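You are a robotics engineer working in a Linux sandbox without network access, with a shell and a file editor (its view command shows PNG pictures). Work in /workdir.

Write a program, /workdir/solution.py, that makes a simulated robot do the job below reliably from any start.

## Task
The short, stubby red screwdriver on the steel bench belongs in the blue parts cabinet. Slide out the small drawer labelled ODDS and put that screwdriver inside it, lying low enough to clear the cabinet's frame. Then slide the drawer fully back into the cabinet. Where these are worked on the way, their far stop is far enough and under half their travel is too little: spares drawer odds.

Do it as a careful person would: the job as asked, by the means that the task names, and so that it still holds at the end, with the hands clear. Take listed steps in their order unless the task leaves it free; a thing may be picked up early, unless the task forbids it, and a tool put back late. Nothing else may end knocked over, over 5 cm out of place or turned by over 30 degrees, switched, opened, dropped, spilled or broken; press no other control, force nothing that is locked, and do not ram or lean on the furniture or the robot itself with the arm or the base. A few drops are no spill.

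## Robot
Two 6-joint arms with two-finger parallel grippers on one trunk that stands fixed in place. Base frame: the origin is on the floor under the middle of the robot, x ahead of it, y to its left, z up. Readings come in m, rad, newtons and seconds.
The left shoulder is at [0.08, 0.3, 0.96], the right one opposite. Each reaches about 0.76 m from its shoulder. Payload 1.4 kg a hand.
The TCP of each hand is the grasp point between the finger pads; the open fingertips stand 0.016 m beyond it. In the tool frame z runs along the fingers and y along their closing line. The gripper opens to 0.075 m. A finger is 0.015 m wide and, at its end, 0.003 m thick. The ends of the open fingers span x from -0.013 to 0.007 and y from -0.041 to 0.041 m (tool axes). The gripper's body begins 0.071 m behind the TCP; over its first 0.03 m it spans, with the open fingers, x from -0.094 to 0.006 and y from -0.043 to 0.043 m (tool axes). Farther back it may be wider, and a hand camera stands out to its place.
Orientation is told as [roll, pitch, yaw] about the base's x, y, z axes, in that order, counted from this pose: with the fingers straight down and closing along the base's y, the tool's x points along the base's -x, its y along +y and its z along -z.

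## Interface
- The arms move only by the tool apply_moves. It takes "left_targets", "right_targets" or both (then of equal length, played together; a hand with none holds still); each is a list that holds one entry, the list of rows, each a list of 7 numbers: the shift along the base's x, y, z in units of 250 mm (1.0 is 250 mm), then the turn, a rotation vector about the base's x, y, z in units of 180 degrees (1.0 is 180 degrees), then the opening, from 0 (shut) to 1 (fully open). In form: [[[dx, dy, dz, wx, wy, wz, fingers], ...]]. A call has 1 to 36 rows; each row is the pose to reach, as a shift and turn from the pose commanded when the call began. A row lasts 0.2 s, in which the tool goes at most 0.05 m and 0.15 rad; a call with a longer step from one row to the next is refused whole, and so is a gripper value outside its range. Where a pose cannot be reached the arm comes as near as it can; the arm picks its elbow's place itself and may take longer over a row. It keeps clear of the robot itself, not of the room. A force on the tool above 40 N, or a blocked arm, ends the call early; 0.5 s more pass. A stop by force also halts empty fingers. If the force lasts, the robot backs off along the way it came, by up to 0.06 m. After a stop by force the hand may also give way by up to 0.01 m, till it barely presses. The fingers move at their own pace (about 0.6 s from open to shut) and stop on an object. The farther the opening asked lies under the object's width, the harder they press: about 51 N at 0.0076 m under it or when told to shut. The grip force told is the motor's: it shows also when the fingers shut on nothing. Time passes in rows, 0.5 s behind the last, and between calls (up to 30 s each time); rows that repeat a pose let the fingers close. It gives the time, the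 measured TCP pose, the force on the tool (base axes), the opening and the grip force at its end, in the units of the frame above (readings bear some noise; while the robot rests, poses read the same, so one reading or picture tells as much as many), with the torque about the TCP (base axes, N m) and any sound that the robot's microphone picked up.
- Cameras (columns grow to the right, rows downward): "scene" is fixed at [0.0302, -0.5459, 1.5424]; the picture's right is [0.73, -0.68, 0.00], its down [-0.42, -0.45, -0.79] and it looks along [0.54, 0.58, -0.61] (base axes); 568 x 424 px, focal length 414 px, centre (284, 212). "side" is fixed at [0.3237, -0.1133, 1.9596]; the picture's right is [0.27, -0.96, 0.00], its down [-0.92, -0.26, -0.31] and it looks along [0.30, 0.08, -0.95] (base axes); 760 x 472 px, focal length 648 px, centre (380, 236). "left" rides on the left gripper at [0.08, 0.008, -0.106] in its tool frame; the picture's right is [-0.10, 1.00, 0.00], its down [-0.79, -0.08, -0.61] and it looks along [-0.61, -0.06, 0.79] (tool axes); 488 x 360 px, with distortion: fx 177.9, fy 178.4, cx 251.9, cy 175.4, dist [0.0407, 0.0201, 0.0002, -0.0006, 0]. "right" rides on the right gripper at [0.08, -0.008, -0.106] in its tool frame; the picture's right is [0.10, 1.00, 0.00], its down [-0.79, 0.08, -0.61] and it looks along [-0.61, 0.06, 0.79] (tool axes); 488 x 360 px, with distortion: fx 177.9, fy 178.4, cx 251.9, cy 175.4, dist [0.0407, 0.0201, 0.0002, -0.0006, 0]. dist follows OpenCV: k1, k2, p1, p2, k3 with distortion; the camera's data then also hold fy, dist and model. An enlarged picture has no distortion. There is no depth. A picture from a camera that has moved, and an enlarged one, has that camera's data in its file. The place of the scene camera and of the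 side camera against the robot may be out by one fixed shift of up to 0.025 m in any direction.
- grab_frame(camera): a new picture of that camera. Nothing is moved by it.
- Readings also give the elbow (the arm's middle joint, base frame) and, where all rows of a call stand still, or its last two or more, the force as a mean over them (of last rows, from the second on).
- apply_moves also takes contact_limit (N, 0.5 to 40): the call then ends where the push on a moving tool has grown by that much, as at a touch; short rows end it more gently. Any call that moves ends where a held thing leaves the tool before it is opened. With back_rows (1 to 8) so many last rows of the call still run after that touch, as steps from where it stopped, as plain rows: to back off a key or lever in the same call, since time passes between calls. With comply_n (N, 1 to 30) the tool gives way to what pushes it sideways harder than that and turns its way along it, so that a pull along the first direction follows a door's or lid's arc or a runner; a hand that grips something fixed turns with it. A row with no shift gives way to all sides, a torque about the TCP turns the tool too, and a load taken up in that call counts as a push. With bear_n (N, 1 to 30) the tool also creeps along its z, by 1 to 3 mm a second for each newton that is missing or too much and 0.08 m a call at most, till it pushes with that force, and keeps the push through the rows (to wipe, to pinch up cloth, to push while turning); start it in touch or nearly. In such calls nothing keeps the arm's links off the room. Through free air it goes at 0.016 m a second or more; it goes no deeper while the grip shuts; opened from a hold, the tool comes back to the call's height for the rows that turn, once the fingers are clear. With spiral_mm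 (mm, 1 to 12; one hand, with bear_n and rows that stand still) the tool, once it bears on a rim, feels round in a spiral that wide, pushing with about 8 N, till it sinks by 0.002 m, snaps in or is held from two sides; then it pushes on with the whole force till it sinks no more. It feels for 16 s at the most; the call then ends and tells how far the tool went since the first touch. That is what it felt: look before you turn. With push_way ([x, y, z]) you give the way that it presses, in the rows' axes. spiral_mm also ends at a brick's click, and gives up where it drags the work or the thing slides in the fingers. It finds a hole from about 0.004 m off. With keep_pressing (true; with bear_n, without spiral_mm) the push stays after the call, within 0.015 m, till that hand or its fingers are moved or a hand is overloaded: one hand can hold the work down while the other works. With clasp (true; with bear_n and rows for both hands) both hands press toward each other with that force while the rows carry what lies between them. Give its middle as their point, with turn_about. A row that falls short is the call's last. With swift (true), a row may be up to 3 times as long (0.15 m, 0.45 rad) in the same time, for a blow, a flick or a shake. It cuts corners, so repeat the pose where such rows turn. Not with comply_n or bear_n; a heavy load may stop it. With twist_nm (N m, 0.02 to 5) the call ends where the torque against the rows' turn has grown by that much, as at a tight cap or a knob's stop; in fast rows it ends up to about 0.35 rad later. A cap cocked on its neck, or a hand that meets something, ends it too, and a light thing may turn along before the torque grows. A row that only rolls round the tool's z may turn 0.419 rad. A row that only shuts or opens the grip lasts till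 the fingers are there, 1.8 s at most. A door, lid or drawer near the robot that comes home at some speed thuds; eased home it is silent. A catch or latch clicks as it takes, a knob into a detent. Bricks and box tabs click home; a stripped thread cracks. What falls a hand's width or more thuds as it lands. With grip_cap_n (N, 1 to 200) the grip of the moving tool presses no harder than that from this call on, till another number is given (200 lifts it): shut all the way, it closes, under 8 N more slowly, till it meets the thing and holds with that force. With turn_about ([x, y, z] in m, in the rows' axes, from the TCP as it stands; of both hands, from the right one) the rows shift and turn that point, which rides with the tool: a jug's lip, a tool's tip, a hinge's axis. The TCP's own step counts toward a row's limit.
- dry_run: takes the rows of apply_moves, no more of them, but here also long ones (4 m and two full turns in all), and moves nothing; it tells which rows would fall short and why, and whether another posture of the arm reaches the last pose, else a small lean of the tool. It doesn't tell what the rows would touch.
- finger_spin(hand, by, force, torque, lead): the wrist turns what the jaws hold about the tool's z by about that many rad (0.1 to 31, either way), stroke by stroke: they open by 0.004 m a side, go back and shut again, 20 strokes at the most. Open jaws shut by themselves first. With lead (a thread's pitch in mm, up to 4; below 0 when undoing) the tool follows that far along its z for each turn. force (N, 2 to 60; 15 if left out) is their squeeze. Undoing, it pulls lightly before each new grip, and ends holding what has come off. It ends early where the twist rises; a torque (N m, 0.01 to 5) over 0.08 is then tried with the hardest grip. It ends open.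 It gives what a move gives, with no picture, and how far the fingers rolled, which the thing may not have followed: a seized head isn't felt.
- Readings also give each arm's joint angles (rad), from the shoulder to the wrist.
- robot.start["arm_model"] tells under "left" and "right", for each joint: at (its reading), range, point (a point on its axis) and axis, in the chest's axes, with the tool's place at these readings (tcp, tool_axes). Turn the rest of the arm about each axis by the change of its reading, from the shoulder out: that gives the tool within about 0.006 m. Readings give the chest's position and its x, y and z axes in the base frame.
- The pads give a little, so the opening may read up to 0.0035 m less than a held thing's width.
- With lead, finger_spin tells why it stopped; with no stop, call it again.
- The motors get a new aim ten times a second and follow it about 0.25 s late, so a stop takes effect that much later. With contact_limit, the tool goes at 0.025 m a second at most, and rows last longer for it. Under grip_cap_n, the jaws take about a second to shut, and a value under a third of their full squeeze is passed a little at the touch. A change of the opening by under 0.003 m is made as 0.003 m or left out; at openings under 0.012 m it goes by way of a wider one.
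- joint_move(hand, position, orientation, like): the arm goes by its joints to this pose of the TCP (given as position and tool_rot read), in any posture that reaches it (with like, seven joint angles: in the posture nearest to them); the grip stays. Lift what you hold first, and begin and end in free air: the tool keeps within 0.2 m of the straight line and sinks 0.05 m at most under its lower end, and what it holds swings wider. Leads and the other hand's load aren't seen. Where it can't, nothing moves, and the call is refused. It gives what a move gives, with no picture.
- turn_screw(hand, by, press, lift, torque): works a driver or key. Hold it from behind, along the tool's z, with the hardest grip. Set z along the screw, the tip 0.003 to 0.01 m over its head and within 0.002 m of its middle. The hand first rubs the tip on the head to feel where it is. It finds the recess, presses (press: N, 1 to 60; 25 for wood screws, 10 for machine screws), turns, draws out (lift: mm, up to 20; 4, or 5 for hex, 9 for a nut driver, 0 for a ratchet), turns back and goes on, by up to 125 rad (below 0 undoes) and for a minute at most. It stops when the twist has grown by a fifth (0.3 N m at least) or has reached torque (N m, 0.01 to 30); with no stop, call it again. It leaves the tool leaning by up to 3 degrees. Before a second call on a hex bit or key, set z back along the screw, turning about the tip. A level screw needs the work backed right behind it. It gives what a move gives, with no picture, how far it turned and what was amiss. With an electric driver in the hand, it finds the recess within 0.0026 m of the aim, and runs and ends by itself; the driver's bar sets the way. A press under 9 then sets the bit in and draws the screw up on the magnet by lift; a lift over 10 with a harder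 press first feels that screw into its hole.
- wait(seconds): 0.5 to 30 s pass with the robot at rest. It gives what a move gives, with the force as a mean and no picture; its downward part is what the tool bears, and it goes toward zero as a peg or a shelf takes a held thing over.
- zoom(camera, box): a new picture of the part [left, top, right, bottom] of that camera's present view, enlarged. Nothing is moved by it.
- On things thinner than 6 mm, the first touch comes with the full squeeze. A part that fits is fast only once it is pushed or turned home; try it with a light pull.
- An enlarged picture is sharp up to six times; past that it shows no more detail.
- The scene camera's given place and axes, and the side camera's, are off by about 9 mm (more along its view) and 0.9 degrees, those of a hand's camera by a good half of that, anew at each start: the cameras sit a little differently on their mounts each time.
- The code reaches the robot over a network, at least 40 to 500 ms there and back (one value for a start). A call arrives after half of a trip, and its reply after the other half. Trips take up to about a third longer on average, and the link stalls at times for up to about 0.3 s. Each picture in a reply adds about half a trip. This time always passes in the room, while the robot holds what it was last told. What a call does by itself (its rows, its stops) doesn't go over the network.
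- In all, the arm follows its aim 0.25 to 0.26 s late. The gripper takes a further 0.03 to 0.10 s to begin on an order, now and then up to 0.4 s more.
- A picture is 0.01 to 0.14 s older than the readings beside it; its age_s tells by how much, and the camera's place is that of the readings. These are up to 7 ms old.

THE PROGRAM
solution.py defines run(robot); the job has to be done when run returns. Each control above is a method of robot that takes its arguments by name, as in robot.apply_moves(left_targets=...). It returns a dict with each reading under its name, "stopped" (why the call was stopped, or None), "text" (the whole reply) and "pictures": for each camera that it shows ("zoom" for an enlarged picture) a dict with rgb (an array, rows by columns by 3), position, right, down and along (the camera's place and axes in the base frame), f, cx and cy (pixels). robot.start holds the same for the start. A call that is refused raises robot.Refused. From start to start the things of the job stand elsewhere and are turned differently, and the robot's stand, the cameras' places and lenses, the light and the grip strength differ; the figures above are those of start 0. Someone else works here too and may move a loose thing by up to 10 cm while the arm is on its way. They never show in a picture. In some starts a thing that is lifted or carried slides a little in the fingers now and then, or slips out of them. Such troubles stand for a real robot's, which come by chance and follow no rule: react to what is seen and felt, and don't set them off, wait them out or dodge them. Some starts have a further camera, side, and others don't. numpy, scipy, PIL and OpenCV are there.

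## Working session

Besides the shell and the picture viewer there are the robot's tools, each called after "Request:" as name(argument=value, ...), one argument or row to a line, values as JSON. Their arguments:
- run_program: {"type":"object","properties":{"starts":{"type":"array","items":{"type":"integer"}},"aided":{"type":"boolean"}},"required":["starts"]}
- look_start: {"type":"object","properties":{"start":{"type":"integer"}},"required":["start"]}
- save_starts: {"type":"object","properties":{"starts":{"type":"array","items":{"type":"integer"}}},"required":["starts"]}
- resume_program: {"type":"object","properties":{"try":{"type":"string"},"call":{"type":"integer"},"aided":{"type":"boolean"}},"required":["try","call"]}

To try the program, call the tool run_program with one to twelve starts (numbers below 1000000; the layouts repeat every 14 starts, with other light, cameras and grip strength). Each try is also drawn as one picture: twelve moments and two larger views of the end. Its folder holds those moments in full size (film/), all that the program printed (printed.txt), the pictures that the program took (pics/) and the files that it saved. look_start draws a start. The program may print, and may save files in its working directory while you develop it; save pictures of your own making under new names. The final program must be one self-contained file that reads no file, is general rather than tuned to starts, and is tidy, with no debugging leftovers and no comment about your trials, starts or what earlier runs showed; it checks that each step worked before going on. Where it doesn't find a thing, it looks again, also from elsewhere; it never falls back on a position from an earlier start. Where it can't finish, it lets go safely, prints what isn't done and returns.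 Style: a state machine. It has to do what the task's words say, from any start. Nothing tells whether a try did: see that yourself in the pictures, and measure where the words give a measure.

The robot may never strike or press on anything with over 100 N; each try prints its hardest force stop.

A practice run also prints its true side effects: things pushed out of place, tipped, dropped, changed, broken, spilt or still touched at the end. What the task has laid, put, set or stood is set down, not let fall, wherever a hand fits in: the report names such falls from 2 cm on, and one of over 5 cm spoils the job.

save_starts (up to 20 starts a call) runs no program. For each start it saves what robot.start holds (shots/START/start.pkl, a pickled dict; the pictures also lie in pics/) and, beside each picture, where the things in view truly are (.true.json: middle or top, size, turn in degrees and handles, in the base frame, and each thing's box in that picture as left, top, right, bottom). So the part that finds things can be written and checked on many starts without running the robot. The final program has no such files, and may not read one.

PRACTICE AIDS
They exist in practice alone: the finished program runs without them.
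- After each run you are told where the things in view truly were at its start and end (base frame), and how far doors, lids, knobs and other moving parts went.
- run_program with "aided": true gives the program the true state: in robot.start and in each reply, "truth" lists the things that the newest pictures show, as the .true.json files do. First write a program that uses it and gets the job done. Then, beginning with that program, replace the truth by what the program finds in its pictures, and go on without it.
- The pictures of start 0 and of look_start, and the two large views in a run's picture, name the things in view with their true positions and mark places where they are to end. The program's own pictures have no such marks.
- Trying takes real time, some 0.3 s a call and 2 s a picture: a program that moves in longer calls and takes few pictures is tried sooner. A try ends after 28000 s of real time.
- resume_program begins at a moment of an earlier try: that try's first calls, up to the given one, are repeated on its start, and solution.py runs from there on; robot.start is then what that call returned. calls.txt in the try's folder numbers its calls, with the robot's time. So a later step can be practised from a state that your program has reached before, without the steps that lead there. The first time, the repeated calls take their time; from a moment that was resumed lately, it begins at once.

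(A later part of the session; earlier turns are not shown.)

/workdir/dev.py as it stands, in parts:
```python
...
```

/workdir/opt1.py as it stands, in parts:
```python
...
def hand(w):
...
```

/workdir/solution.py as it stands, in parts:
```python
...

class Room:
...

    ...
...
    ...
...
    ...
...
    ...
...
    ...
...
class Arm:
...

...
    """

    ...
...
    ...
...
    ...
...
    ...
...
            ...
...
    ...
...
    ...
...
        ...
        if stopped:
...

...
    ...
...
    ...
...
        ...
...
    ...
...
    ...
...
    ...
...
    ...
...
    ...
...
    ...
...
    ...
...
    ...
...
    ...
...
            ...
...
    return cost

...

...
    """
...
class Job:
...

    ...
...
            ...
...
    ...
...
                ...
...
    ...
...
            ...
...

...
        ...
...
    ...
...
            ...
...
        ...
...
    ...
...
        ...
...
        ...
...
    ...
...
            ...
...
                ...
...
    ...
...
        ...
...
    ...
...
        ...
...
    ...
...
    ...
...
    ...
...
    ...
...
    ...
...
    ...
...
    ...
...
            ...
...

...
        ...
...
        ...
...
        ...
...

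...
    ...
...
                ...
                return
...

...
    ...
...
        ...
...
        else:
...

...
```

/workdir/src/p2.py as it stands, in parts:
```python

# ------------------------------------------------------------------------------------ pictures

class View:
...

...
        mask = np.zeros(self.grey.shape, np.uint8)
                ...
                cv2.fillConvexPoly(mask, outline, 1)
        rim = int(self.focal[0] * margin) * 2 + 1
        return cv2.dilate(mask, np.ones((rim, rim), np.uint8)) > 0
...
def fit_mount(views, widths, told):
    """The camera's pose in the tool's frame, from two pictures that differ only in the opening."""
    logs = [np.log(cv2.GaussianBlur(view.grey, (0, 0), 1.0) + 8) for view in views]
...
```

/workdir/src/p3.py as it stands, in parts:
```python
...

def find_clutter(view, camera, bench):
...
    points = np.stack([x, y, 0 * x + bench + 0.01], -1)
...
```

View /workdir/v/a.png

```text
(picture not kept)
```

```bash
cd /workdir
python3 - <<'E'
s=open('src/p3.py').read()
a=s.index('def find_clutter')
s=s[:a]+'''def find_clutter(view, camera, bench):
    """Points on the bench, in front of the cabinet, where the picture shows the outline of something."""
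    x, y = np.meshgrid(np.arange(-0.45, -0.05, 0.003), np.arange(-0.7, 0.7, 0.003))
    points = np.stack([x, y, 0 * x + bench + 0.01], -1)
    image = np.log(view.rgb + 15)
    detail = np.abs(cv2.GaussianBlur(image, (0, 0), 1.0) - cv2.GaussianBlur(image, (0, 0), 2.5)).max(-1)
    detail[np.isnan(view.grey)] = 0
    marked = ndimage.binary_opening(view.sample(detail, points, camera) > 0.045, np.ones((2, 2)))
    return points[ndimage.binary_closing(marked, iterations=3)]
'''
open('src/p3.py','w').write(s)
E
cat > src/p4.py <<'E'


# -------------------------------------------------------------------------------- what is where

CLUTTER_HEIGHT = 0.035


def box_distance(points, low, high):
    excess = np.maximum(np.subtract(low, points), points - high)
    return norm(np.maximum(excess, 0), axis=-1) + np.minimum(excess.max(-1), 0)


def hand_points(width):
    """Points that outline the hand, with its wrist and camera, in the tool's frame."""
    heights = np.r_[np.arange(0.016, -0.045, -0.005), -0.053, -0.071]
    slices = np.vstack([finger_slices(width, side, heights) for side in (1, -1)])
    fingers = np.vstack([slices.reshape(-1, 3), (slices[:, :2] + slices[:, 2:]).reshape(-1, 3) / 2])
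    body = grid((-0.094, -0.045, 0.008), (-0.052, 0, 0.052), (-0.06, -0.1, -0.14))
    wrist = grid((-0.085, -0.005), (-0.04, 0.04), (-0.18, -0.24))
    camera = grid((0.04, 0.07, 0.104), (-0.026, 0.026), (-0.104, -0.138))
    return np.vstack([fingers, body, wrist, camera])


class Room:
    """What is known of the cabinet and the bench."""

    def __init__(self):
        self.cells = np.zeros((0, 2))       # column and row of each drawer, counted from ODDS
        self.opening = 0.0                  # how far the ODDS drawer is out
        self.clutter = np.zeros((0, 3))

    @property
    def bench(self):
        return self.cells[:, 1].min() * PITCH[1] - PLINTH

    def labels(self):
        """The centres of the labels that stay in the cabinet's face."""
        return on_face(self.cells[self.cells.any(1)] * PITCH)

    def drawer_block(self):
        return (-self.opening - TAB_LENGTH, -HALF_FRONT, UNDERSIDE), (0, HALF_FRONT, RIM)

    def drawer_walls(self):
        """The open drawer's front, sides and tab as boxes."""
        front = -self.opening
        return [((front, -HALF_FRONT, UNDERSIDE), (front + WALL, HALF_FRONT, RIM)),
                ((front, -HALF_FRONT, UNDERSIDE), (0, WALL - HALF_FRONT, RIM)),
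                ((front, HALF_FRONT - WALL, UNDERSIDE), (0, HALF_FRONT, RIM)),
                ((front - TAB_LENGTH, -HALF_TAB, TAB_HEIGHT - 0.003), (front, HALF_TAB, TAB_HEIGHT + 0.003))]

    def furniture_gap(self, points, opening=None):
        """The least distance of each set of points from the cabinet and the drawer."""
        low, high = self.drawer_block()
        if opening is not None:
            low = (-opening - TAB_LENGTH,) + low[1:]
        return np.minimum(-TAB_LENGTH - points[..., 0], box_distance(points, low, high)).min(-1)

    def clutter_gap(self, points, limit=0.04):
        """The least distance of each set of points from the other things on the bench, up to limit."""
        gaps = np.full(points.shape[:-1], limit)
        above = np.maximum(points[..., 2] - self.bench - CLUTTER_HEIGHT, 0)
        low = above < limit
        if len(self.clutter) and low.any():
            beside = cKDTree(self.clutter[:, :2]).query(points[low][:, :2], distance_upper_bound=limit)[0]
            gaps[low] = np.hypot(beside, above[low]).clip(max=limit)
        return gaps.min(-1)

    def note_clutter(self, view, camera, screwdriver):
        """Adds what a picture shows on the bench, apart from the screwdriver."""
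        points = find_clutter(view, camera, self.bench)
        if screwdriver is not None:
            solids = [move(screwdriver, RINGS[part].reshape(-1, 3)) for part in (np.s_[:9], np.s_[9:])]
            own = view.covered(solids, camera).astype(np.float32)
            own = cv2.dilate(own, np.ones((5, 5)))
            points = points[~(lookup(own, view.pixels(points, camera)) > 0)]
        self.clutter = np.vstack([self.clutter, points])


# -------------------------------------------------------------------------------------- one arm

class Arm:
    """One arm with its camera.

    `errors` holds what the camera has taught about the arm: six joint offsets, then the base's
    position and yaw in the cabinet's frame. A Kalman filter keeps them up to date. Every move is
    sent as a change from the measured pose, so it also makes up for what the last one fell short.
    """

    def __init__(self, robot, name, room):
        self.robot, self.name, self.room = robot, name, room
        self.side = 1 if name == 'left' else -1
        self.read(robot.start)
        wide = View(robot.start['pictures'][name])
        self.lens, self.mount = wide, inv(self.read_pose) @ wide.told_pose
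        self.errors = np.zeros(10)
        self.doubt = np.diag([0.02] * 3 + [0.035] * 3 + [0.05] * 3 + [0.1])**2
        self.learnt_at = self.joints
        self.opening = WIDEST
        self.load = None                    # the screwdriver's pose in the tool's frame while it is held

    def read(self, reply):
        axes = Rotation.from_euler('xyz', reply[self.name + '_tool_rot']).as_matrix() @ DOWN
        self.read_pose = pose(axes, reply[self.name + '_position'])
        self.joints = joints_for(self.read_pose, self.side)[0]
        self.width = reply[self.name + '_gripper_width']
        self.force = np.array(reply[self.name + '_force'])

    def tool_at(self, joints, errors=None):
        errors = self.errors if errors is None else errors
        return pose(rot(errors[9] * Z), errors[6:9]) @ tool_for(joints + errors[:6], self.side)

    def joints_at(self, tool):
        """The joint readings that put the tool at these poses, and the room (m) left to move on."""
        joints, reach = joints_for(inv(pose(rot(self.errors[9] * Z), self.errors[6:9])) @ tool, self.side)
        joints = joints - self.errors[:6]
        reach -= 0.13 * (joints[..., 2] * self.errors[2]).clip(-0.05, 0.05) * -1
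        inside = np.delete(np.minimum(joints - JOINT_LOW, JOINT_HIGH - joints), 2, -1).min(-1)
        return joints, np.minimum(reach, 0.12 * np.minimum(inside, JOINT_HIGH[2] - joints[..., 2]))

    def spare(self, *tools):
        return np.min([self.joints_at(tool)[1] for tool in tools], 0)

    @property
    def pose(self):
        return self.tool_at(self.joints)

    @property
    def camera(self):
        return self.pose @ self.mount

    @property
    def shoulder(self):
        return self.errors[6:9] + rot(self.errors[9] * Z) @ (SHOULDER * [1, self.side, 1])

    def outline(self):
        """Points of the hand and of what it holds, in the tool's frame."""
        points = hand_points(self.width)
        return points if self.load is None else np.vstack([points, move(self.load, RINGS[:, ::4].reshape(-1, 3))])

    # Moving

    def send(self, tools, **options):
        """Plays poses given as readings. Returns why the robot stopped early, or None."""
        start = self.read_pose
        for first in range(0, len(tools), 36):
            changes = np.array([offset(start, tool) for tool in tools[first:first + 36]])
            rows = np.c_[changes[:, 3:] / 0.25, changes[:, :3] / np.pi, np.full(len(changes), self.opening / WIDEST)]
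            reply = self.robot.apply_moves(**{self.name + '_targets': [rows.tolist()]}, **options)
            self.read(reply)
            trace(self, reply, tools[-1])  #DBG
            if reply['stopped']:
                return reply['stopped']
            start = tools[first:first + 36][-1]
        return None

    def follow(self, path, pace=1.0, **options):
        """Follows densely spaced joint angles, easing in and out."""
        tools = [tool_for(joints, self.side) for joints in path]
        changes = np.array([offset(*pair) for pair in zip(tools, tools[1:])])
        effort = np.maximum(norm(changes[:, :3], axis=1) / 0.13, norm(changes[:, 3:], axis=1) / 0.042)
        effort = np.r_[0, np.cumsum(effort + 1e-9)] / (pace if self.load is None else 0.6 * pace)
        share = np.linspace(0, 1, int(np.ceil(1.5 * effort[-1])) + 1)[1:]
        marks = np.r_[share**2 * (3 - 2 * share), 1] * effort[-1]
        rows = np.transpose([np.interp(marks, effort, angles) for angles in np.transpose(path)])
        correction = inv(tools[0]) @ self.read_pose
        return self.send([tool_for(joints, self.side) @ correction for joints in rows], **options)

    def swing(self, *stations):
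        """Goes by the joints through these joint angles."""
        stations = (self.joints,) + stations
        stopped = self.follow(np.vstack([np.linspace(*pair, 40) for pair in zip(stations, stations[1:])]))
        if stopped:
            raise Trouble(f'the {self.name} arm was stopped: {stopped}')

    def feel(self, target, pace=0.3, **options):
        """Goes straight to target. Returns why it stopped early, or None."""
        start = self.pose
        line = np.array([nudge(start, offset(start, target) * share) for share in np.linspace(0, 1, 20)])
        return self.follow(self.joints_at(line)[0], pace, **options)

    def go(self, target, pace=0.5):
        stopped = self.feel(target, pace)
        if stopped:
            raise Trouble(f'the {self.name} arm was stopped: {stopped}')

    def settle(self, target, tolerance=0.0015):
        """Goes straight to target in free air and works off what is missing."""
        for _ in range(6):
            miss = offset(self.pose, target)
            if norm(miss[3:]) < tolerance and norm(miss[:3]) < 15 * tolerance:
                break
            self.go(target)

    def travel(self, target):
        """Goes to a distant pose, over the top of whatever is in the way."""
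        start, end = self.joints, self.joints_at(target)[0]
        raised = [[joints - [0, lift, 0, 0, 0, 0] for joints in (start, end)] for lift in (0.15, 0.3, 0.5)]
        folded = [np.r_[joints[0], 0.1, 1.65, 0.6, 0, joints[5]] for joints in (start, end)]
        routes = [[]] + [via for pair in raised for via in (pair[:1], pair[1:], pair)]
        routes += [folded, [raised[0][0], *folded, raised[0][1]]]
        outline, best = self.outline(), (-np.inf, None)
        for via in routes:
            stations = [start, *via, end]
            path = np.vstack([np.linspace(*pair, 15) for pair in zip(stations, stations[1:])])
            points = move(np.array([self.tool_at(joints) for joints in path]), outline)
            gaps = np.minimum(self.room.furniture_gap(points), points[..., 2].min(1) - self.room.bench - 0.025)
            lack = min(0, gaps.min() - min(0.025, gaps[0] - 0.002, gaps[-1] - 0.002))
            if lack > best[0]:
                best = lack, stations[1:]
            if lack == 0:
                break
        if best[0] < -0.01:
            raise Trouble(f'no clear way for the {self.name} arm')
        self.swing(*best[1])

    def station(self, position, yaw, tilt):
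        """The joint angles for a pose in the base frame, told as for the left arm."""
        return joints_for(pose(aim(yaw * self.side, tilt), np.multiply(position, [1, self.side, 1])), self.side)[0]

    def grip(self, opening):
        self.opening = min(opening, WIDEST)
        self.send([self.read_pose] * 3)

    # Looking

    def look(self, box=None):
        """A picture, enlarged if a box is given, with the hand blanked out."""
        if box is None:
            view = View(self.robot.grab_frame(camera=self.name)['pictures'][self.name])
        else:
            view = View(self.robot.zoom(camera=self.name, box=box)['pictures']['zoom'])
        keep(self, view)  #DBG
        return view

    def masked(self, view, solids=()):
        """Blanks out the hand and the solids (given in the cabinet's frame)."""
        view.grey[view.covered(hand_solids(self.width), self.mount) | view.covered(solids, self.camera)] = np.nan
        return view

    def box(self, middle, factor):
        """The part of the picture about a pixel that is enlarged by this factor."""
        half = self.lens.size / (2 * np.clip(factor, 1, 6))
        middle = np.clip(middle, half, self.lens.size - half)
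        return np.r_[middle - half, middle + half].round().astype(int).tolist()

    def look_at(self, point, extent, solids=()):
        """An enlarged picture that spans extent (m) about the point."""
        pixels = self.lens.pixels(point + np.array([0 * X, self.camera[:3, 1] * extent / 2]), self.camera)
        factor = self.lens.size[1] / (2 * abs(pixels[1, 1] - pixels[0, 1]) + 1)
        return self.masked(self.look(self.box(pixels[0], factor)), solids)

    def hiding_labels(self):
        solids = [corners(*self.room.drawer_block())] if self.room.opening > 0.01 else []
        if self.load is not None:
            solids.append(move(self.pose @ self.load, RINGS[:10].reshape(-1, 3)))
        return solids

    def look_at_labels(self, labels, factor=2.0):
        """An enlarged picture of as many of the labels as possible, or None if none is in view."""
        hidden = self.lens.covered(hand_solids(self.width), self.mount)
        hidden |= self.lens.covered(self.hiding_labels(), self.camera)
        marks = (labels[:, None] + on_face(corners(-HALF_LABEL, HALF_LABEL))).reshape(-1, 3)
        pixels = self.lens.pixels(marks, self.camera)
        shown = lookup(hidden.astype(np.float32), pixels) == 0
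        if shown.sum() < 4:
            return None
        pixels, weights = pixels[shown], 1 / norm(marks[shown] - self.camera[:3, 3], axis=1)
        boxes = np.array([self.box(middle, factor) for middle in grid(*np.linspace((0, 0), self.lens.size, 21).T)])
        inside = ((pixels > boxes[:, None, :2] + 8) & (pixels < boxes[:, None, 2:] - 8)).all(-1)
        return self.masked(self.look(boxes[np.argmax(inside @ weights)].tolist()), self.hiding_labels())

    def learn(self, camera, covariance):
        """Takes a measured pose of the camera into the estimate of the arm's errors."""
        drift = 0.001 + 0.004 * min(norm(self.joints - self.learnt_at), 1)
        doubt = self.doubt + np.diag([drift] * 6 + [0] * 4)**2
        noise = 4 * covariance + np.diag([0.001] * 3 + [0.0003] * 3)**2
        before = self.errors
        note('  learn', self.name, np.degrees(offset(self.camera, camera)[:3]), offset(self.pose, camera @ inv(self.mount))[3:] * 1000, np.sqrt(np.diag(covariance))[3:] * 1000)  #DBG
        for _ in range(3):
            slopes = np.transpose([offset(self.camera, self.tool_at(self.joints, self.errors + step) @ self.mount)
                                   for step in np.eye(10) * 1e-5]) / 1e-5
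            gain = doubt @ slopes.T @ inv(slopes @ doubt @ slopes.T + noise)
            self.errors = before + gain @ (offset(self.camera, camera) + slopes @ (self.errors - before))
        self.doubt, self.learnt_at = doubt - gain @ slopes @ doubt, self.joints

    def locate(self):
        """Measures where the hand is from the labels. Returns whether that worked."""
        labels = self.room.labels()
        view = self.look_at_labels(labels, 2.0 if self.camera[0, 3] < -0.2 else 1.4)
        fit = view and fit_camera(view, self.camera, labels)
        if fit:
            self.learn(*fit)
        return bool(fit)

    def find_mount(self):
        """Finds where the camera sits on the hand. Returns whether that worked."""
        tips = self.lens.pixels(np.array([0, 0, 0.003]), self.mount)
        views, widths = [], []
        for opening in (0.062, 0.02):
            self.grip(opening)
            views.append(self.look(self.box(tips, 2.7)))
            widths.append(self.width)
        mount = fit_mount(views, widths, self.mount)
        if mount is not None:
            self.mount = mount
        return mount is not None

    def find_cabinet(self):
        """Finds the cabinet and reads its labels till it has ODDS. Returns whether that worked."""
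        self.errors[:] = 0
        wide = self.masked(self.look())
        camera = find_lattice(wide, self.camera)
        if camera is None:
            return False
        base = camera @ inv(self.camera)
        self.errors[9] = np.radians(heading(base[:3, 0]))
        self.errors[6:9] = camera[:3, 3] - self.camera[:3, 3]
        cells = seen_cells(wide, camera)
        if len(cells) < 5:
            return False
        cells = grid(*[np.arange(low, high + 1) for low, high in zip(cells.min(0), cells.max(0))])
        labels = unread = on_face(cells * PITCH)
        doubt = self.doubt
        self.learn(camera, np.diag([0.005] * 3 + [0.003] * 3)**2)
        for _ in range(5):
            view = self.look_at_labels(unread, 2.4)
            if view is None:
                break
            camera, covariance = fit_camera(view, self.camera, labels) or (self.camera, None)
            if covariance is not None:
                self.learn(camera, covariance)
            likeness = np.array([odds_likeness(view, camera, label) for label in unread])
            note('  read', likeness.max(), (likeness > -1).sum(), len(unread))  #DBG
            if likeness.max() > READABLE:
                origin = unread[likeness.argmax()]
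                self.errors[6:9] -= origin
                self.room.cells = np.unique(np.vstack([self.room.cells, cells - np.round(origin[1:] / PITCH)]), axis=0)
                return True
            if likeness.max() == -1 or likeness.min() > -1:
                break
            unread = unread[likeness == -1]
        self.doubt = doubt
        return False
E
sed -i 's/reach -= 0.13 \* (joints\[..., 2\] \* self.errors\[2\]).clip(-0.05, 0.05) \* -1/reach = np.minimum(reach, 0.064 * joints[..., 2].clip(0)**2)/' src/p4.py
cat > src/p5.py <<'E'


# ------------------------------------------------------------------------------------- planning

STAND_OFF = 0.07                          # from the pose of the last look to a grasp
CARRY_HEIGHT = 0.045
SPARE = 0.012                             # least reach to keep in hand
APPROACH_WIDTH = {'shaft': 0.044, 'handle': 0.064}


def backed(tool, distance=STAND_OFF):
    return shifted(tool, -distance * tool[..., :3, 2])


def on_bench(room, place):
    """The level frame on the bench under the screwdriver's point of balance."""
    return pose(about(Z, heading(place[..., :3, 0])), balance_point(place) * [1, 1, 0] + room.bench * Z)


def shaft_grasps():
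    """Grasps of the shaft from the butt's side, in the frame that on_bench gives, with their costs."""
    tilts = np.array([25, 30, 35, 40])
    axes, toe = aim(0, tilts), np.array([FINGER_FRONT, 0, FINGER_Z[-1]])
    along = 0.027 + 0.03 * np.tan(np.radians(tilts))
    return pose(axes, np.outer(along, X) + 0.002 * Z - axes @ toe), np.abs(tilts - 34) / 20


def handle_grasps():
    """Grasps of the handle: the poses, how far the closing jaws will turn it, and the costs."""
    flip, tilt, lean, skew = grid((0, 180), np.arange(-45, 46, 7.5), (0, -10, 10, -18, 18), (0, -12, 12, -24, 24)).T
    axes = about(Z, skew) @ about(X, lean) @ aim(flip, tilt)
    tools = pose(axes, np.array([-0.011, 0, AXIS_HEIGHT + 0.001]) - axes @ [-0.004, 0, 0.006])
    lowest = move(tools, hand_points(APPROACH_WIDTH['handle']))[..., 2].min(1)
    tools = shifted(tools, np.outer(np.maximum(0.004 - lowest, 0), Z))
    return tools, skew, (tilt / 45)**2 + (lean / 10)**2 + (skew / 12)**2


def grasp_cost(arm, tools, width, opening=None):
    """What speaks against taking or leaving something at these poses; inf where it cannot be done."""
    spare = arm.spare(tools, backed(tools), shifted(tools, CARRY_HEIGHT * Z))
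    cost = np.full(spare.shape, np.inf)
    fit = spare > SPARE
    if fit.any():
        points = move(tools[fit], hand_points(width)[::3])
        risen = np.concatenate([points, points + CARRY_HEIGHT * Z], 1)
        furniture, clutter = arm.room.furniture_gap(risen, opening), arm.room.clutter_gap(points)
        cost[fit] = np.where(furniture > 0.015, 0, np.inf) + (np.maximum(0.04 - spare[fit], 0) / 0.02)**2 + (
            np.maximum(0.025 - clutter, 0) / 0.01)**2 + np.where(clutter < 0.005, 20, 0)
    return cost


def plan_shaft_grasp(arm, frames, opening):
    """For screwdrivers at these bench frames: the best grasp of the shaft and its cost."""
    grasps, costs = shaft_grasps()
    total = grasp_cost(arm, frames[..., None, :, :] @ grasps, APPROACH_WIDTH['shaft'], opening) + costs
    return grasps[total.argmin(-1)], total.min(-1)


def plan_turn(arms, placer, place):
    """The best way to move the screwdriver by its handle so that the placer can take its shaft.

    Returns the arm, the grasp in the bench frame, the turn by the jaws and the new bench frame.
    """
    room = placer.room
    frame = on_bench(room, place)
    spots = grid(np.arange(-0.35, -0.19, 0.03), np.arange(-0.1, 0.36, 0.04), [room.bench])
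    outward = heading(spots - placer.shoulder)
    swerve = np.arange(-165, 181, 15)
    goals = pose(about(Z, (outward[:, None] + swerve).ravel()), spots.repeat(len(swerve), 0))
    swerve = np.tile(swerve, len(spots))
    body = move(goals @ lying(AXIS_HEIGHT * Z, 0), RINGS[::2, ::8].reshape(-1, 3))
    free = room.clutter_gap(body) > 0.03
    goals, swerve = goals[free], swerve[free]
    rest = plan_shaft_grasp(placer, goals, TRAVEL)[1] + (swerve / 40)**2
    rest = np.where(rest < 3, rest, 30 + np.abs(swerve) / 15 + 20 * norm(goals[:, :3, 3] - placer.shoulder, axis=1))
    rest += 3 * norm(goals[:, :3, 3] - frame[:3, 3], axis=1)
    grasps, skews, costs = handle_grasps()
    best = (np.inf, None)
    for arm in arms:
        taking = grasp_cost(arm, frame @ grasps, APPROACH_WIDTH['handle']) + costs
        for index in np.argsort(taking)[:120]:
            hopeful = rest + taking[index] < best[0]
            if hopeful.any():
                held = pose(about(Z, -skews[index])) @ grasps[index]
                total = rest[hopeful] + taking[index] + grasp_cost(arm, goals[hopeful] @ held, APPROACH_WIDTH['handle'])
                if total.min() < best[0]:
                    best = total.min(), (arm, grasps[index], skews[index], goals[hopeful][total.argmin()])
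    note('  turn cost', best[0])  #DBG
    return best[1]


def plan_tab_grasp(arm, opening):
    """The level grasp of the tab, from above and below, with the camera toward the other arm."""
    return pose(aim(0, 90, -90 * arm.side), (-opening - 0.006 - FINGER_Z[-1], 0, TAB_HEIGHT))


def plan_placing(arm):
    """The tool's pose that leaves the held screwdriver lowest in the open drawer, or None."""
    room = arm.room
    body = move(arm.load, RINGS[:, ::2].reshape(-1, 3))
    axes = aim(*grid(np.arange(-30, 31, 5), np.arange(45, 88, 2.5)).T)
    turned = move(pose(axes), body)
    low, high = turned.min(1), turned.max(1)
    snug = np.c_[WALL - room.opening - low[:, 0], -(low[:, 1] + high[:, 1]) / 2, FLOOR - low[:, 2]]
    shifts = grid((0.007, 0.010, 0.014), [0], (0, 0.003, 0.006, 0.01, 0.015, 0.02, 0.03))
    tools = pose(axes[:, None], snug[:, None] + shifts).reshape(-1, 4, 4)
    shifts = np.tile(shifts, (len(axes), 1))
    spare = arm.spare(tools, shifted(tools, 0.08 * Z))
    tools, shifts, spare = [values[spare > SPARE] for values in (tools, shifts, spare)]
    if not len(tools):
        return None
    points = move(tools, np.vstack([hand_points(arm.width + 0.012), body[::2]]))
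    gap = np.min([box_distance(points, *wall).min(1) for wall in room.drawer_walls()], 0)
    gap = np.minimum(gap, -TAB_LENGTH - points[..., 0].max(1))
    drop = balance_point(tools @ arm.load)[:, 2] - FLOOR - AXIS_HEIGHT
    cost = drop + 0.5 * shifts[:, 2] + 2 * np.maximum(0.009 - gap, 0) + 0.3 * np.maximum(0.03 - spare, 0)
    cost[(gap < 0.003) | (drop > 0.042)] = np.inf
    best = cost.argmin()
    note('  placing', drop[best], gap[best], spare[best], shifts[best] * 1000, heading(tools[best, :3, 2]), np.degrees(np.arccos(-tools[best, 2, 2])), tools[best, :3, 3] * 1000)  #DBG
    return tools[best] if np.isfinite(cost[best]) else None


def plan_view_into_drawer(arm):
    """A pose from which the camera looks into the open drawer as steeply as the arm allows."""
    target = np.array([-arm.room.opening / 2, 0, FLOOR + AXIS_HEIGHT])
    outward = heading(target - arm.shoulder)
    yaw, tilt, roll, back, side, up = grid(outward + np.array([-20, 0, 20]), (45, 55, 65, 75), (-100, -85, 85, 100),
                                           np.arange(0.06, 0.25, 0.03), (-0.05, 0, 0.05), np.arange(0.1, 0.3, 0.03)).T
    tools = pose(aim(yaw, tilt, roll), target + np.c_[-back, side, up]) @ pose(position=-arm.mount[:3, 3])
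    tools = tools[arm.spare(tools) > SPARE]
    tools = tools[arm.room.furniture_gap(move(tools, hand_points(WIDEST)[::3])) > 0.025]
    marks = target + corners((-0.055, -0.03, 0), (0.055, 0.03, 0))
    pixels = arm.lens.pixels(move(inv(tools), marks), arm.mount)
    hidden = arm.lens.covered(hand_solids(WIDEST), arm.mount)
    hidden[:15] = hidden[:, :15] = hidden[:, -15:] = True
    shown = np.mean(lookup(hidden.astype(np.float32), pixels) == 0, 1)
    steep = unit((tools @ arm.mount)[:, :3, 3] - target)[:, 2]
    note('  view', (shown + steep).max(), np.degrees(np.arcsin(steep[np.argmax(shown + steep)])))  #DBG
    return tools[np.argmax(shown + steep)]
E
cat > src/p6.py <<'E'


# -------------------------------------------------------------------------------------- the job

# Poses in the base frame, as for the left arm: position, yaw and tilt.
PARK = ((0.29, 0.36, 1.06), 12, 12)
CABINET_VIEWS = (((0.47, 0.14, 1.12), -8, 58), ((0.45, 0.02, 1.14), -20, 66), ((0.42, 0.28, 1.16), 8, 66),
                 ((0.36, 0.16, 1.2), -5, 74))
BENCH_VIEWS = (((0.40, 0.16, 1.10), -5, 27), ((0.47, 0.04, 1.10), -25, 35), ((0.42, 0.33, 1.10), 10, 28),
               ((0.33, 0.12, 1.08), -20, 10))
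MATCH = 0.45                              # least match at which the screwdriver counts as seen
MOST_TROUBLES, MOST_STEPS = 8, 60


class Job:
    """The state machine. Each state is a method that returns the next state, or None at the end."""

    def __init__(self, robot):
        self.room = Room()
        self.arms = [Arm(robot, name, self.room) for name in ('left', 'right')]
        self.placer = None                  # the arm that works the drawer
        self.active = None                  # the arm that is not parked
        self.place = None                   # where the screwdriver was last seen on the bench
        self.stowed = False
        self.shut = False

    def run(self):
        state, troubles = self.survey, 0
        for _ in range(MOST_STEPS):
            note('==', state.__name__)  #DBG
            try:
                state = state()
            except (Trouble, self.arms[0].robot.Refused) as trouble:
                print(f'{state.__name__}: {trouble}')
                troubles += 1
                state = self.recover if self.placer and troubles <= MOST_TROUBLES else None
            if state is None:
                break
        self.finish()

    # States

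    def survey(self):
        """Each hand finds its camera's mount, the ODDS drawer and what lies on the bench."""
        for arm in self.arms:
            arm.go(shifted(arm.pose, 0.13 * Z), 1.0)
            arm.swing(arm.station(*PARK))
        sights = []
        for arm in self.arms:
            mounted = False
            for station in CABINET_VIEWS:
                arm.swing(arm.station(*station))
                mounted = mounted or arm.find_mount()
                if mounted and arm.find_cabinet():
                    break
            else:
                arm.swing(arm.station(*PARK))
                raise Trouble(f'the {arm.name} camera did not find ' + ('ODDS' if mounted else 'its fingers'))
            arm.swing(arm.station(*BENCH_VIEWS[0]))
            arm.locate()
            view = arm.masked(arm.look())
            sights.append((view, arm.camera, self.spot(arm, view)))
            arm.swing(arm.station(*PARK))
        places = [place for _, _, place in sights if place is not None]
        self.place = places[-1] if places else None
        for view, camera, place in sights:
            self.room.note_clutter(view, camera, self.place if place is None else place)
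        self.placer = max(self.arms, key=lambda arm: arm.spare(plan_tab_grasp(arm, 0)))
        return self.choose

    def search(self):
        """Looks over the bench from one place after another till the screwdriver shows."""
        for station, arm in itertools.product(BENCH_VIEWS, sorted(self.arms, key=lambda arm: arm is not self.active)):
            self.use(arm).travel(arm.tool_at(arm.station(*station)))
            arm.locate()
            self.place = self.spot(arm, arm.masked(arm.look(), arm.hiding_labels()))
            if self.place is not None:
                return self.choose
        if self.room.opening > 0.01:
            return self.check_drawer
        raise Trouble('the screwdriver is nowhere to be seen')

    def choose(self):
        """Decides what comes next for a screwdriver on the bench."""
        if self.place is None:
            return self.search
        cost = plan_shaft_grasp(self.placer, on_bench(self.room, self.place), TRAVEL)[1]
        note('  direct cost', cost)  #DBG
        if cost > 4:
            return self.turn_screwdriver
        return self.take_shaft if self.room.opening > TRAVEL - 0.008 else self.open_drawer

    def turn_screwdriver(self):
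        """Takes the screwdriver by its handle and sets it down where its shaft is easy to take."""
        plan = plan_turn(self.arms, self.placer, self.place)
        if plan is None and self.room.opening > 0.01:
            return self.shut_drawer
        if plan is None:
            self.place = None
            raise Trouble('the screwdriver lies out of reach')
        arm, grasp, skew, goal = plan
        note('  turn', arm.name, heading(grasp[:3, 2]), np.degrees(np.arccos(-grasp[2, 2])), skew, goal[:3, 3], heading(goal[:3, 0]))  #DBG
        if not self.approach(self.use(arm), grasp, APPROACH_WIDTH['handle']):
            return self.choose
        arm.grip(0)
        if not 0.6 * HANDLE_WIDTH < arm.width < 1.25 * HANDLE_WIDTH:
            raise Trouble('the jaws missed the handle')
        held = pose(about(Z, -skew)) @ grasp
        held[2, 3] = arm.pose[2, 3] - self.room.bench
        arm.load = inv(held) @ lying(AXIS_HEIGHT * Z, 0)
        self.place = None
        arm.go(shifted(arm.pose, CARRY_HEIGHT * Z))
        self.check_grip(arm, HANDLE_WIDTH)
        arm.travel(shifted(goal @ held, CARRY_HEIGHT * Z))
        self.check_grip(arm, HANDLE_WIDTH)
        arm.locate()
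        self.set_down(arm, goal @ held)
        self.place = self.sight(arm, goal @ lying(AXIS_HEIGHT * Z, 0))
        return self.choose

    def open_drawer(self):
        """Pulls the drawer by its tab to the far stop."""
        arm = self.use(self.placer)
        self.take_tab(arm)
        self.slide(arm, TRAVEL)
        self.leave_tab(arm)
        if self.room.opening < TRAVEL - 0.008:
            raise Trouble(f'the drawer is only {self.room.opening * 1000:.0f} mm out')
        return self.choose

    def take_shaft(self):
        """Lifts the screwdriver by its shaft."""
        arm = self.use(self.placer)
        grasp = plan_shaft_grasp(arm, on_bench(self.room, self.place), None)[0]
        if not self.approach(arm, grasp, APPROACH_WIDTH['shaft']):
            return self.choose
        arm.grip(0)
        if not 0.25 * SHAFT_WIDTH < arm.width < 1.6 * SHAFT_WIDTH:
            raise Trouble('the jaws missed the shaft')
        arm.load, self.place = inv(arm.pose) @ self.place, None
        arm.go(shifted(arm.pose, CARRY_HEIGHT * Z))
        self.check_grip(arm, SHAFT_WIDTH)
        self.measure_load(arm)
        return self.put_in

    def put_in(self):
        """Lowers the screwdriver into the drawer till its butt is on the floor, and lets go."""
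        arm = self.placer
        target = plan_placing(arm)
        for approach in (arm.travel, arm.settle):
            if target is None:
                raise Trouble('the screwdriver, held as it is, does not go into the drawer')
            approach(shifted(target, 0.085 * Z))
            self.check_grip(arm, SHAFT_WIDTH)
            if approach == arm.travel:
                if not arm.locate():
                    raise Trouble('the labels do not show from above the drawer')
                self.measure_load(arm)
                target = plan_placing(arm)
        for height in (0.065, 0.045, 0.025, 0.01, 0):
            arm.go(shifted(target, height * Z), 0.4)
            note('  down', height, offset(target, arm.pose)[3:] * 1000, arm.force)  #DBG
        arm.load = None
        arm.grip(arm.width + 0.012)
        arm.go(shifted(arm.pose, 0.08 * Z))
        return self.check_drawer

    def check_drawer(self):
        """Makes sure that the screwdriver lies flat on the drawer's floor."""
        arm = self.use(self.placer)
        arm.opening = WIDEST
        arm.travel(plan_view_into_drawer(arm))
        arm.locate()
        middle = np.array([-self.room.opening / 2, 0, FLOOR + AXIS_HEIGHT])
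        view = arm.look_at(middle, 0.19)
        mouth = corners((WALL - self.room.opening, WALL - HALF_FRONT, RIM), (0.01, HALF_FRONT - WALL, RIM))
        view.grey[~view.covered([mouth], arm.camera, 0)] = np.nan
        fits = [fit_lying(view, arm.camera, spot) for spot in red_spots(view, arm.camera, middle[2])[:2]]
        note('  in drawer', [(round(m, 2), balance_point(p) * 1000, heading(p[:3, 0]).round()) for p, m in fits])  #DBG
        if not fits:
            raise Trouble('the screwdriver is not in the drawer')
        self.stowed = True
        return self.shut_drawer

    def shut_drawer(self):
        """Pushes the drawer home by its tab."""
        arm = self.use(self.placer)
        self.take_tab(arm)
        self.slide(arm, 0)
        self.leave_tab(arm)
        if self.room.opening > 0.002:
            raise Trouble(f'the drawer is still {self.room.opening * 1000:.0f} mm out')
        self.shut = self.stowed
        return None if self.stowed else self.choose

    def recover(self):
        """Frees the hand after a step went wrong and picks the job up again."""
        self.let_go()
        return self.shut_drawer if self.stowed else self.choose

    # Steps that the states share

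    def use(self, arm):
        """Makes this the working arm, after parking the other."""
        if self.active not in (None, arm):
            self.active.travel(self.active.tool_at(self.active.station(*PARK)))
        self.active = arm
        return arm

    def spot(self, arm, wide):
        """The screwdriver's pose if it is in this wide picture, else None."""
        for spot in red_spots(wide, arm.camera, self.room.bench + AXIS_HEIGHT)[:4]:
            if -0.6 < spot[0] < 0:
                place, match = fit_lying(arm.look_at(spot, 0.2, arm.hiding_labels()), arm.camera, spot)
                note('  spot', match, balance_point(place) * 1000, heading(place[:3, 0]))  #DBG
                if match > MATCH:
                    return place
        return None

    def sight(self, arm, expected):
        """Looks for the screwdriver where it is expected, then all round. Its pose, or None."""
        view = arm.look_at(move(expected, [LENGTH / 2 * X])[0], 0.15)
        place, match = fit_lying(view, arm.camera, balance_point(expected))
        note('  sight', match, balance_point(place) * 1000, heading(place[:3, 0]), np.degrees(np.arcsin(-place[2, 0])))  #DBG
        return place if match > MATCH else self.spot(arm, arm.masked(arm.look(), arm.hiding_labels()))

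    def approach(self, arm, grasp, width):
        """Brings the open jaws round the screwdriver. False if it turns out to lie elsewhere."""
        arm.opening = width
        arm.travel(backed(on_bench(self.room, self.place) @ grasp))
        arm.locate()
        for distance in (0.04, 0.025):
            planned, self.place = self.place, self.sight(arm, self.place)
            if self.place is None:
                return False
            change = offset(on_bench(self.room, planned), on_bench(self.room, self.place))
            if norm(change[3:]) > 0.02 or norm(change[:3]) > 0.2:
                return False
            target = on_bench(self.room, self.place) @ grasp
            arm.settle(backed(target, distance))
        for distance in (0.012, 0.005, 0):
            arm.go(backed(target, distance), 0.4)
            note('  near', distance, offset(target, arm.pose)[3:] * 1000, arm.force)  #DBG
        return True

    def set_down(self, arm, target):
        """Lowers the held screwdriver onto the bench, lets go and backs off."""
        for height in (0.02, 0.008, 0):
            arm.go(shifted(target, height * Z), 0.4)
            note('  down', height, offset(target, arm.pose)[3:] * 1000, arm.force)  #DBG
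        arm.load = None
        arm.grip(arm.width + 0.024)
        arm.go(backed(arm.pose))

    def check_grip(self, arm, width):
        if arm.width < 0.25 * width:
            arm.load = None
            raise Trouble('the screwdriver slipped out of the jaws')

    def measure_load(self, arm):
        """Finds how the screwdriver sits in the jaws."""
        pads = pose(position=(-0.002, 0, 0.008))
        held = pose(position=-arm.load[1, 3] * Y) @ arm.load
        centre = move(held, [0.025 * X])[0]
        view = arm.look(arm.box(arm.lens.pixels(centre, arm.mount), 2))
        close = CloseUp(view, arm.mount, centre, 0.0005, 70)
        load, match = close.refine(
            lambda change: pads @ pose(rot([0, change[0], change[1]]), change[2:]) @ inv(pads) @ held,
            np.array([0.08, 0.03, 0.003, 0.002, 0.003]), (5.0, 2.5, 1.5))
        note('  load', match, offset(arm.load, load)[3:] * 1000, np.degrees(offset(arm.load, load)[:3]))  #DBG
        overlay(close, view, arm.mount, load)  #DBG
        if match < 0.3:
            raise Trouble('the screwdriver does not show in the jaws')
        arm.load = load

    def take_tab(self, arm):
        """Grips the drawer's tab."""
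        target = plan_tab_grasp(arm, self.room.opening)
        arm.opening = 0.036
        arm.travel(backed(target, 0.06))
        if not arm.locate():
            raise Trouble('the labels do not show from in front of the drawer')
        for distance in (0.035, 0.012, 0):
            arm.settle(backed(target, distance), 0.002)
        arm.grip(0)
        note('  tab', arm.width, offset(target, arm.pose)[3:] * 1000, arm.force)  #DBG
        if not 0.001 < arm.width < 0.008:
            raise Trouble('the jaws missed the tab')

    def slide(self, arm, goal):
        """Slides the gripped drawer till it meets its stop at goal."""
        way = np.sign(goal - self.room.opening)
        origin, stuck = arm.pose[0, 3] + self.room.opening, 0
        for _ in range(14):
            before, left = self.room.opening, (goal - self.room.opening) * way
            step = np.clip(left - 0.01, 0.005, 0.04)
            stopped = arm.feel(shifted(arm.pose, -way * step * X), 0.25)
            self.room.opening = origin - arm.pose[0, 3]
            note('  slide', step, self.room.opening * 1000, arm.pose[1:3, 3] * 1000, arm.force, arm.width, stopped)  #DBG
            stuck = stuck + 1 if (self.room.opening - before) * way < 0.5 * step else 0
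            if stopped or arm.width < 0.001 or (stuck > 1 and left < 0.008) or left < -0.006:
                break
        self.room.opening = np.clip(self.room.opening, 0, TRAVEL)

    def leave_tab(self, arm):
        """Lets go of the tab, backs off and measures how far out the drawer is."""
        arm.grip(0.036)
        arm.go(backed(arm.pose, 0.04))
        for shift in ((-0.05, 0, 0.02), (-0.02, 0.03 * arm.side, 0.03)):
            arm.opening = WIDEST
            arm.go(shifted(arm.pose, shift))
            arm.locate()
            opening = drawer_opening(arm.look_at(-self.room.opening * X, 0.13), arm.camera)
            note('  opening', opening)  #DBG
            if opening is not None:
                self.room.opening = np.clip(opening, 0, TRAVEL)
                return
        raise Trouble('the ODDS label does not show')

    def let_go(self):
        """Puts down what the working hand holds, opens it and backs it off."""
        arm = self.active
        if arm is None:
            return
        arm.load = None
        arm.grip(max(arm.opening, arm.width + 0.02))
        arm.go(backed(arm.pose, 0.05))

    def finish(self):
        """Leaves the hands clear and says how far the job got."""
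        if self.active is not None:
            if not self.shut:
                self.let_go()
            self.use(None)
        if self.shut:
            print('Done: the screwdriver lies in the ODDS drawer, and the drawer is shut.')
        elif self.stowed:
            print('Not done: the screwdriver is in the ODDS drawer, but the drawer is not shut.')
        else:
            print('Not done: the screwdriver is not in the ODDS drawer.')


def run(robot):
    Job(robot).run()
E
python3 - <<'E'
s=open('/workdir/src/p2.py').read()
s=s.replace('''    def covered(self, solids, camera):
        """The pixels on or near convex solids."""''','''    def covered(self, solids, camera, margin=0.025):
        """The pixels on convex solids or within an angle of margin from them."""''').replace("int(self.focal[0] * 0.025)","int(self.focal[0] * margin)")
open('/workdir/src/p2.py','w').write(s)
E
cat > src/dbg.py <<'E'


import pickle as _pk, traceback as _tb
np.set_printoptions(precision=1, suppress=True, linewidth=170)
_LOG = open('log.txt', 'w') if __name__ != 'dev' else None
_KEPT, _OV = [], []
def note(*a):
    print(*[round(float(x), 3) if isinstance(x, (float, np.floating)) else x for x in a], file=_LOG, flush=True)
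def trace(arm, reply, goal):
    note('      .', arm.name[0], reply['t'], offset(goal, arm.read_pose)[3:] * 1000, arm.force, arm.width * 1000, reply['stopped'] or '')
def keep(arm, view):
    v = View.__new__(View); v.__dict__.update(view.__dict__); v.rgb = view.rgb.astype(np.uint8); v.grey = None
    _KEPT.append(dict(view=v.__dict__, hand=arm.name, camera=arm.camera, mount=arm.mount, tool=arm.pose, width=arm.width, load=arm.load, opening=arm.room.opening, joints=arm.joints))
    note('      pic', len(_KEPT) - 1)
def overlay(cu, view, cam, place):
    im = view.sample(view.rgb, cam[:3, 3] + cu.rays * 0.0005, cam)
    im = cv2.resize(np.nan_to_num(im)[..., ::-1].astype(np.uint8), (300, 300)); dr = cv2.resize(cu.drawing(place).sum(2), (300, 300), interpolation=0)
    im[(dr != np.roll(dr, 1, 0)) | (dr != np.roll(dr, 1, 1))] = (0, 255, 0); _OV.append(im)
def run(robot):
    job = Job(robot)
    try:
        job.run()
    except Exception:
        _tb.print_exc(); print(_tb.format_exc())
    _pk.dump(dict(kept=_KEPT, room=job.room.__dict__, errors=[a.errors for a in job.arms]), open('data.pkl', 'wb'))
    if _OV: cv2.imwrite('overlays.png', np.hstack(_OV))
E
cat > build.sh <<'E'
#!/bin/bash
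# build.sh dbg | final
cd /workdir
if [ "$1" = final ]; then cat src/p?.py | grep -v '#DBG$' > solution.py; else cat src/p?.py src/dbg.py > solution.py; fi
python3 -m py_compile solution.py && wc -l solution.py
E
chmod +x build.sh; ./build.sh dbg
cat > t13.py <<'E'
from dev import *
import time
class Fake:
    start=pickle.load(open('shots/0/start.pkl','rb'))
for s in range(14):
    th={t['name']:t for f in glob.glob(f'shots/{s}/pics/*.true.json') for t in __import__('json').load(open(f))['things'] if 'handles' in t or 'nozzle' in t['name']}
    o=np.array(th['spares drawer odds']['handles'][0])+[.018,0,.025] if 'spares drawer odds' in th else np.array([.801,-.133,1.003])
    room=Room(); room.cells=grid(range(6),range(-1,4)); arms=[Arm(Fake,n,room) for n in('left','right')]
    for a in arms: a.errors[6:9]=-o
    room.clutter=np.array([-.251,-.037,0])+grid(np.arange(-.015,.016,.005),np.arange(-.015,.016,.005),[0])
    pl=max(arms,key=lambda a:a.spare(plan_tab_grasp(a,0)))
    sd=th['stubby screwdriver']; P=lying(np.array(sd['centre'])-o-about(Z,sd['yaw'])@X*.0175,sd['yaw'])
    g,c=plan_shaft_grasp(pl,on_bench(room,P),TRAVEL); print(s,pl.name,'direct',round(c,1),(balance_point(P)*1000).round(),sd['yaw'])
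    for k in range(3):
        if c<=4: break
        t=time.time(); r=plan_turn(arms,pl,P)
        if r is None: print('   none'); break
        a,gr,sk,goal=r; P=goal@lying(AXIS_HEIGHT*Z,0); g,c=plan_shaft_grasp(pl,goal,TRAVEL)
        print('   ',a.name,'tilt',np.degrees(np.arccos(-gr[2,2])).round(),sk,goal[:2,3]*1000,heading(goal[:3,0]).round(),round(c,1),round(time.time()-t,1))
    if s in(0,1,3,6):
        room.opening=.125; pl.width=.004; pl.load=inv(g)@lying(AXIS_HEIGHT*Z,0); t=time.time(); plan_placing(pl); plan_view_into_drawer(pl); print(time.time()-t)
E
python3 t13.py
```

```text
1416 solution.py
0 right direct inf [-171.  233. -107.] 152.0
  turn cost 2.152
    left tilt 45.0 0.0 [-350.  220.] 75.0 0.0 0.1
  placing 0.009 0.008 0.033 [10.  0.  0.] 25.0 75.0 [-54.5  12.6  18.1]
  view 1.906 64.921
0.23577523231506348
1 left direct inf [-173.   54. -107.] -57.0
  turn cost 1.313
    left tilt 45.0 0.0 [-260.   60.] -27.0 0.0 0.1
  placing 0.011 0.007 0.016 [14.  0.  0.] -25.0 82.5 [-55.5 -11.7  23.9]
  view 1.845 57.688
0.06423616409301758
2 left direct inf [-199.  137. -107.] -68.0
  turn cost 0.797
    left tilt 38.0 0.0 [-200.  140.] -16.0 0.1 0.1
3 right direct inf [-184.   49. -107.] 37.0
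  turn cost 1.886
    right tilt 45.0 0.0 [-290.   60.] 27.0 0.0 0.0
  placing 0.012 0.006 0.015 [14.  0.  0.] 20.0 85.0 [-56.3  10.3  25.7]
  view 1.845 57.688
0.05565977096557617
4 left direct inf [-133.  174. -107.] -17.0
  turn cost 0.947
    left tilt 38.0 0.0 [-200.  180.] -12.0 0.0 0.1
5 right direct inf [-319.  135. -107.] -99.0
  turn cost 1.539
    left tilt 45.0 0.0 [-350.  140.] 23.0 0.0 0.1
6 right direct inf [-276.  160. -107.] -1.0
  turn cost 1.032
    left tilt 30.0 0.0 [-350.  100.] 24.0 0.0 0.0
  placing 0.015 0.006 0.012 [10.  0.  3.] 25.0 87.5 [-63.3  11.1  30.3]
  view 1.825 55.62
0.03548073768615723
7 left direct 0.0 [-246.  181. -107.] 13.0
8 right direct 1.5 [-336.  185. -107.] 79.0
9 left direct inf [-193.   62. -107.] -151.0
  turn cost 7.855
    left tilt 19.0 12.0 [-350.  180.] -62.0 0.0 0.1
10 right direct 0.0 [-321.   47. -107.] 24.0
11 right direct inf [-249.  105. -107.] 19.0
  turn cost 0.929
    right tilt 38.0 0.0 [-290.   60.] 27.0 0.0 0.1
12 right direct inf [-291.  274. -107.] 177.0
  turn cost 2.497
    left tilt 31.0 0.0 [-350.  140.] 68.0 0.0 0.1
13 right direct inf [-184.  132. -107.] 29.0
  turn cost 2.073
    right tilt 45.0 0.0 [-290.   60.] 27.0 0.0 0.1
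```

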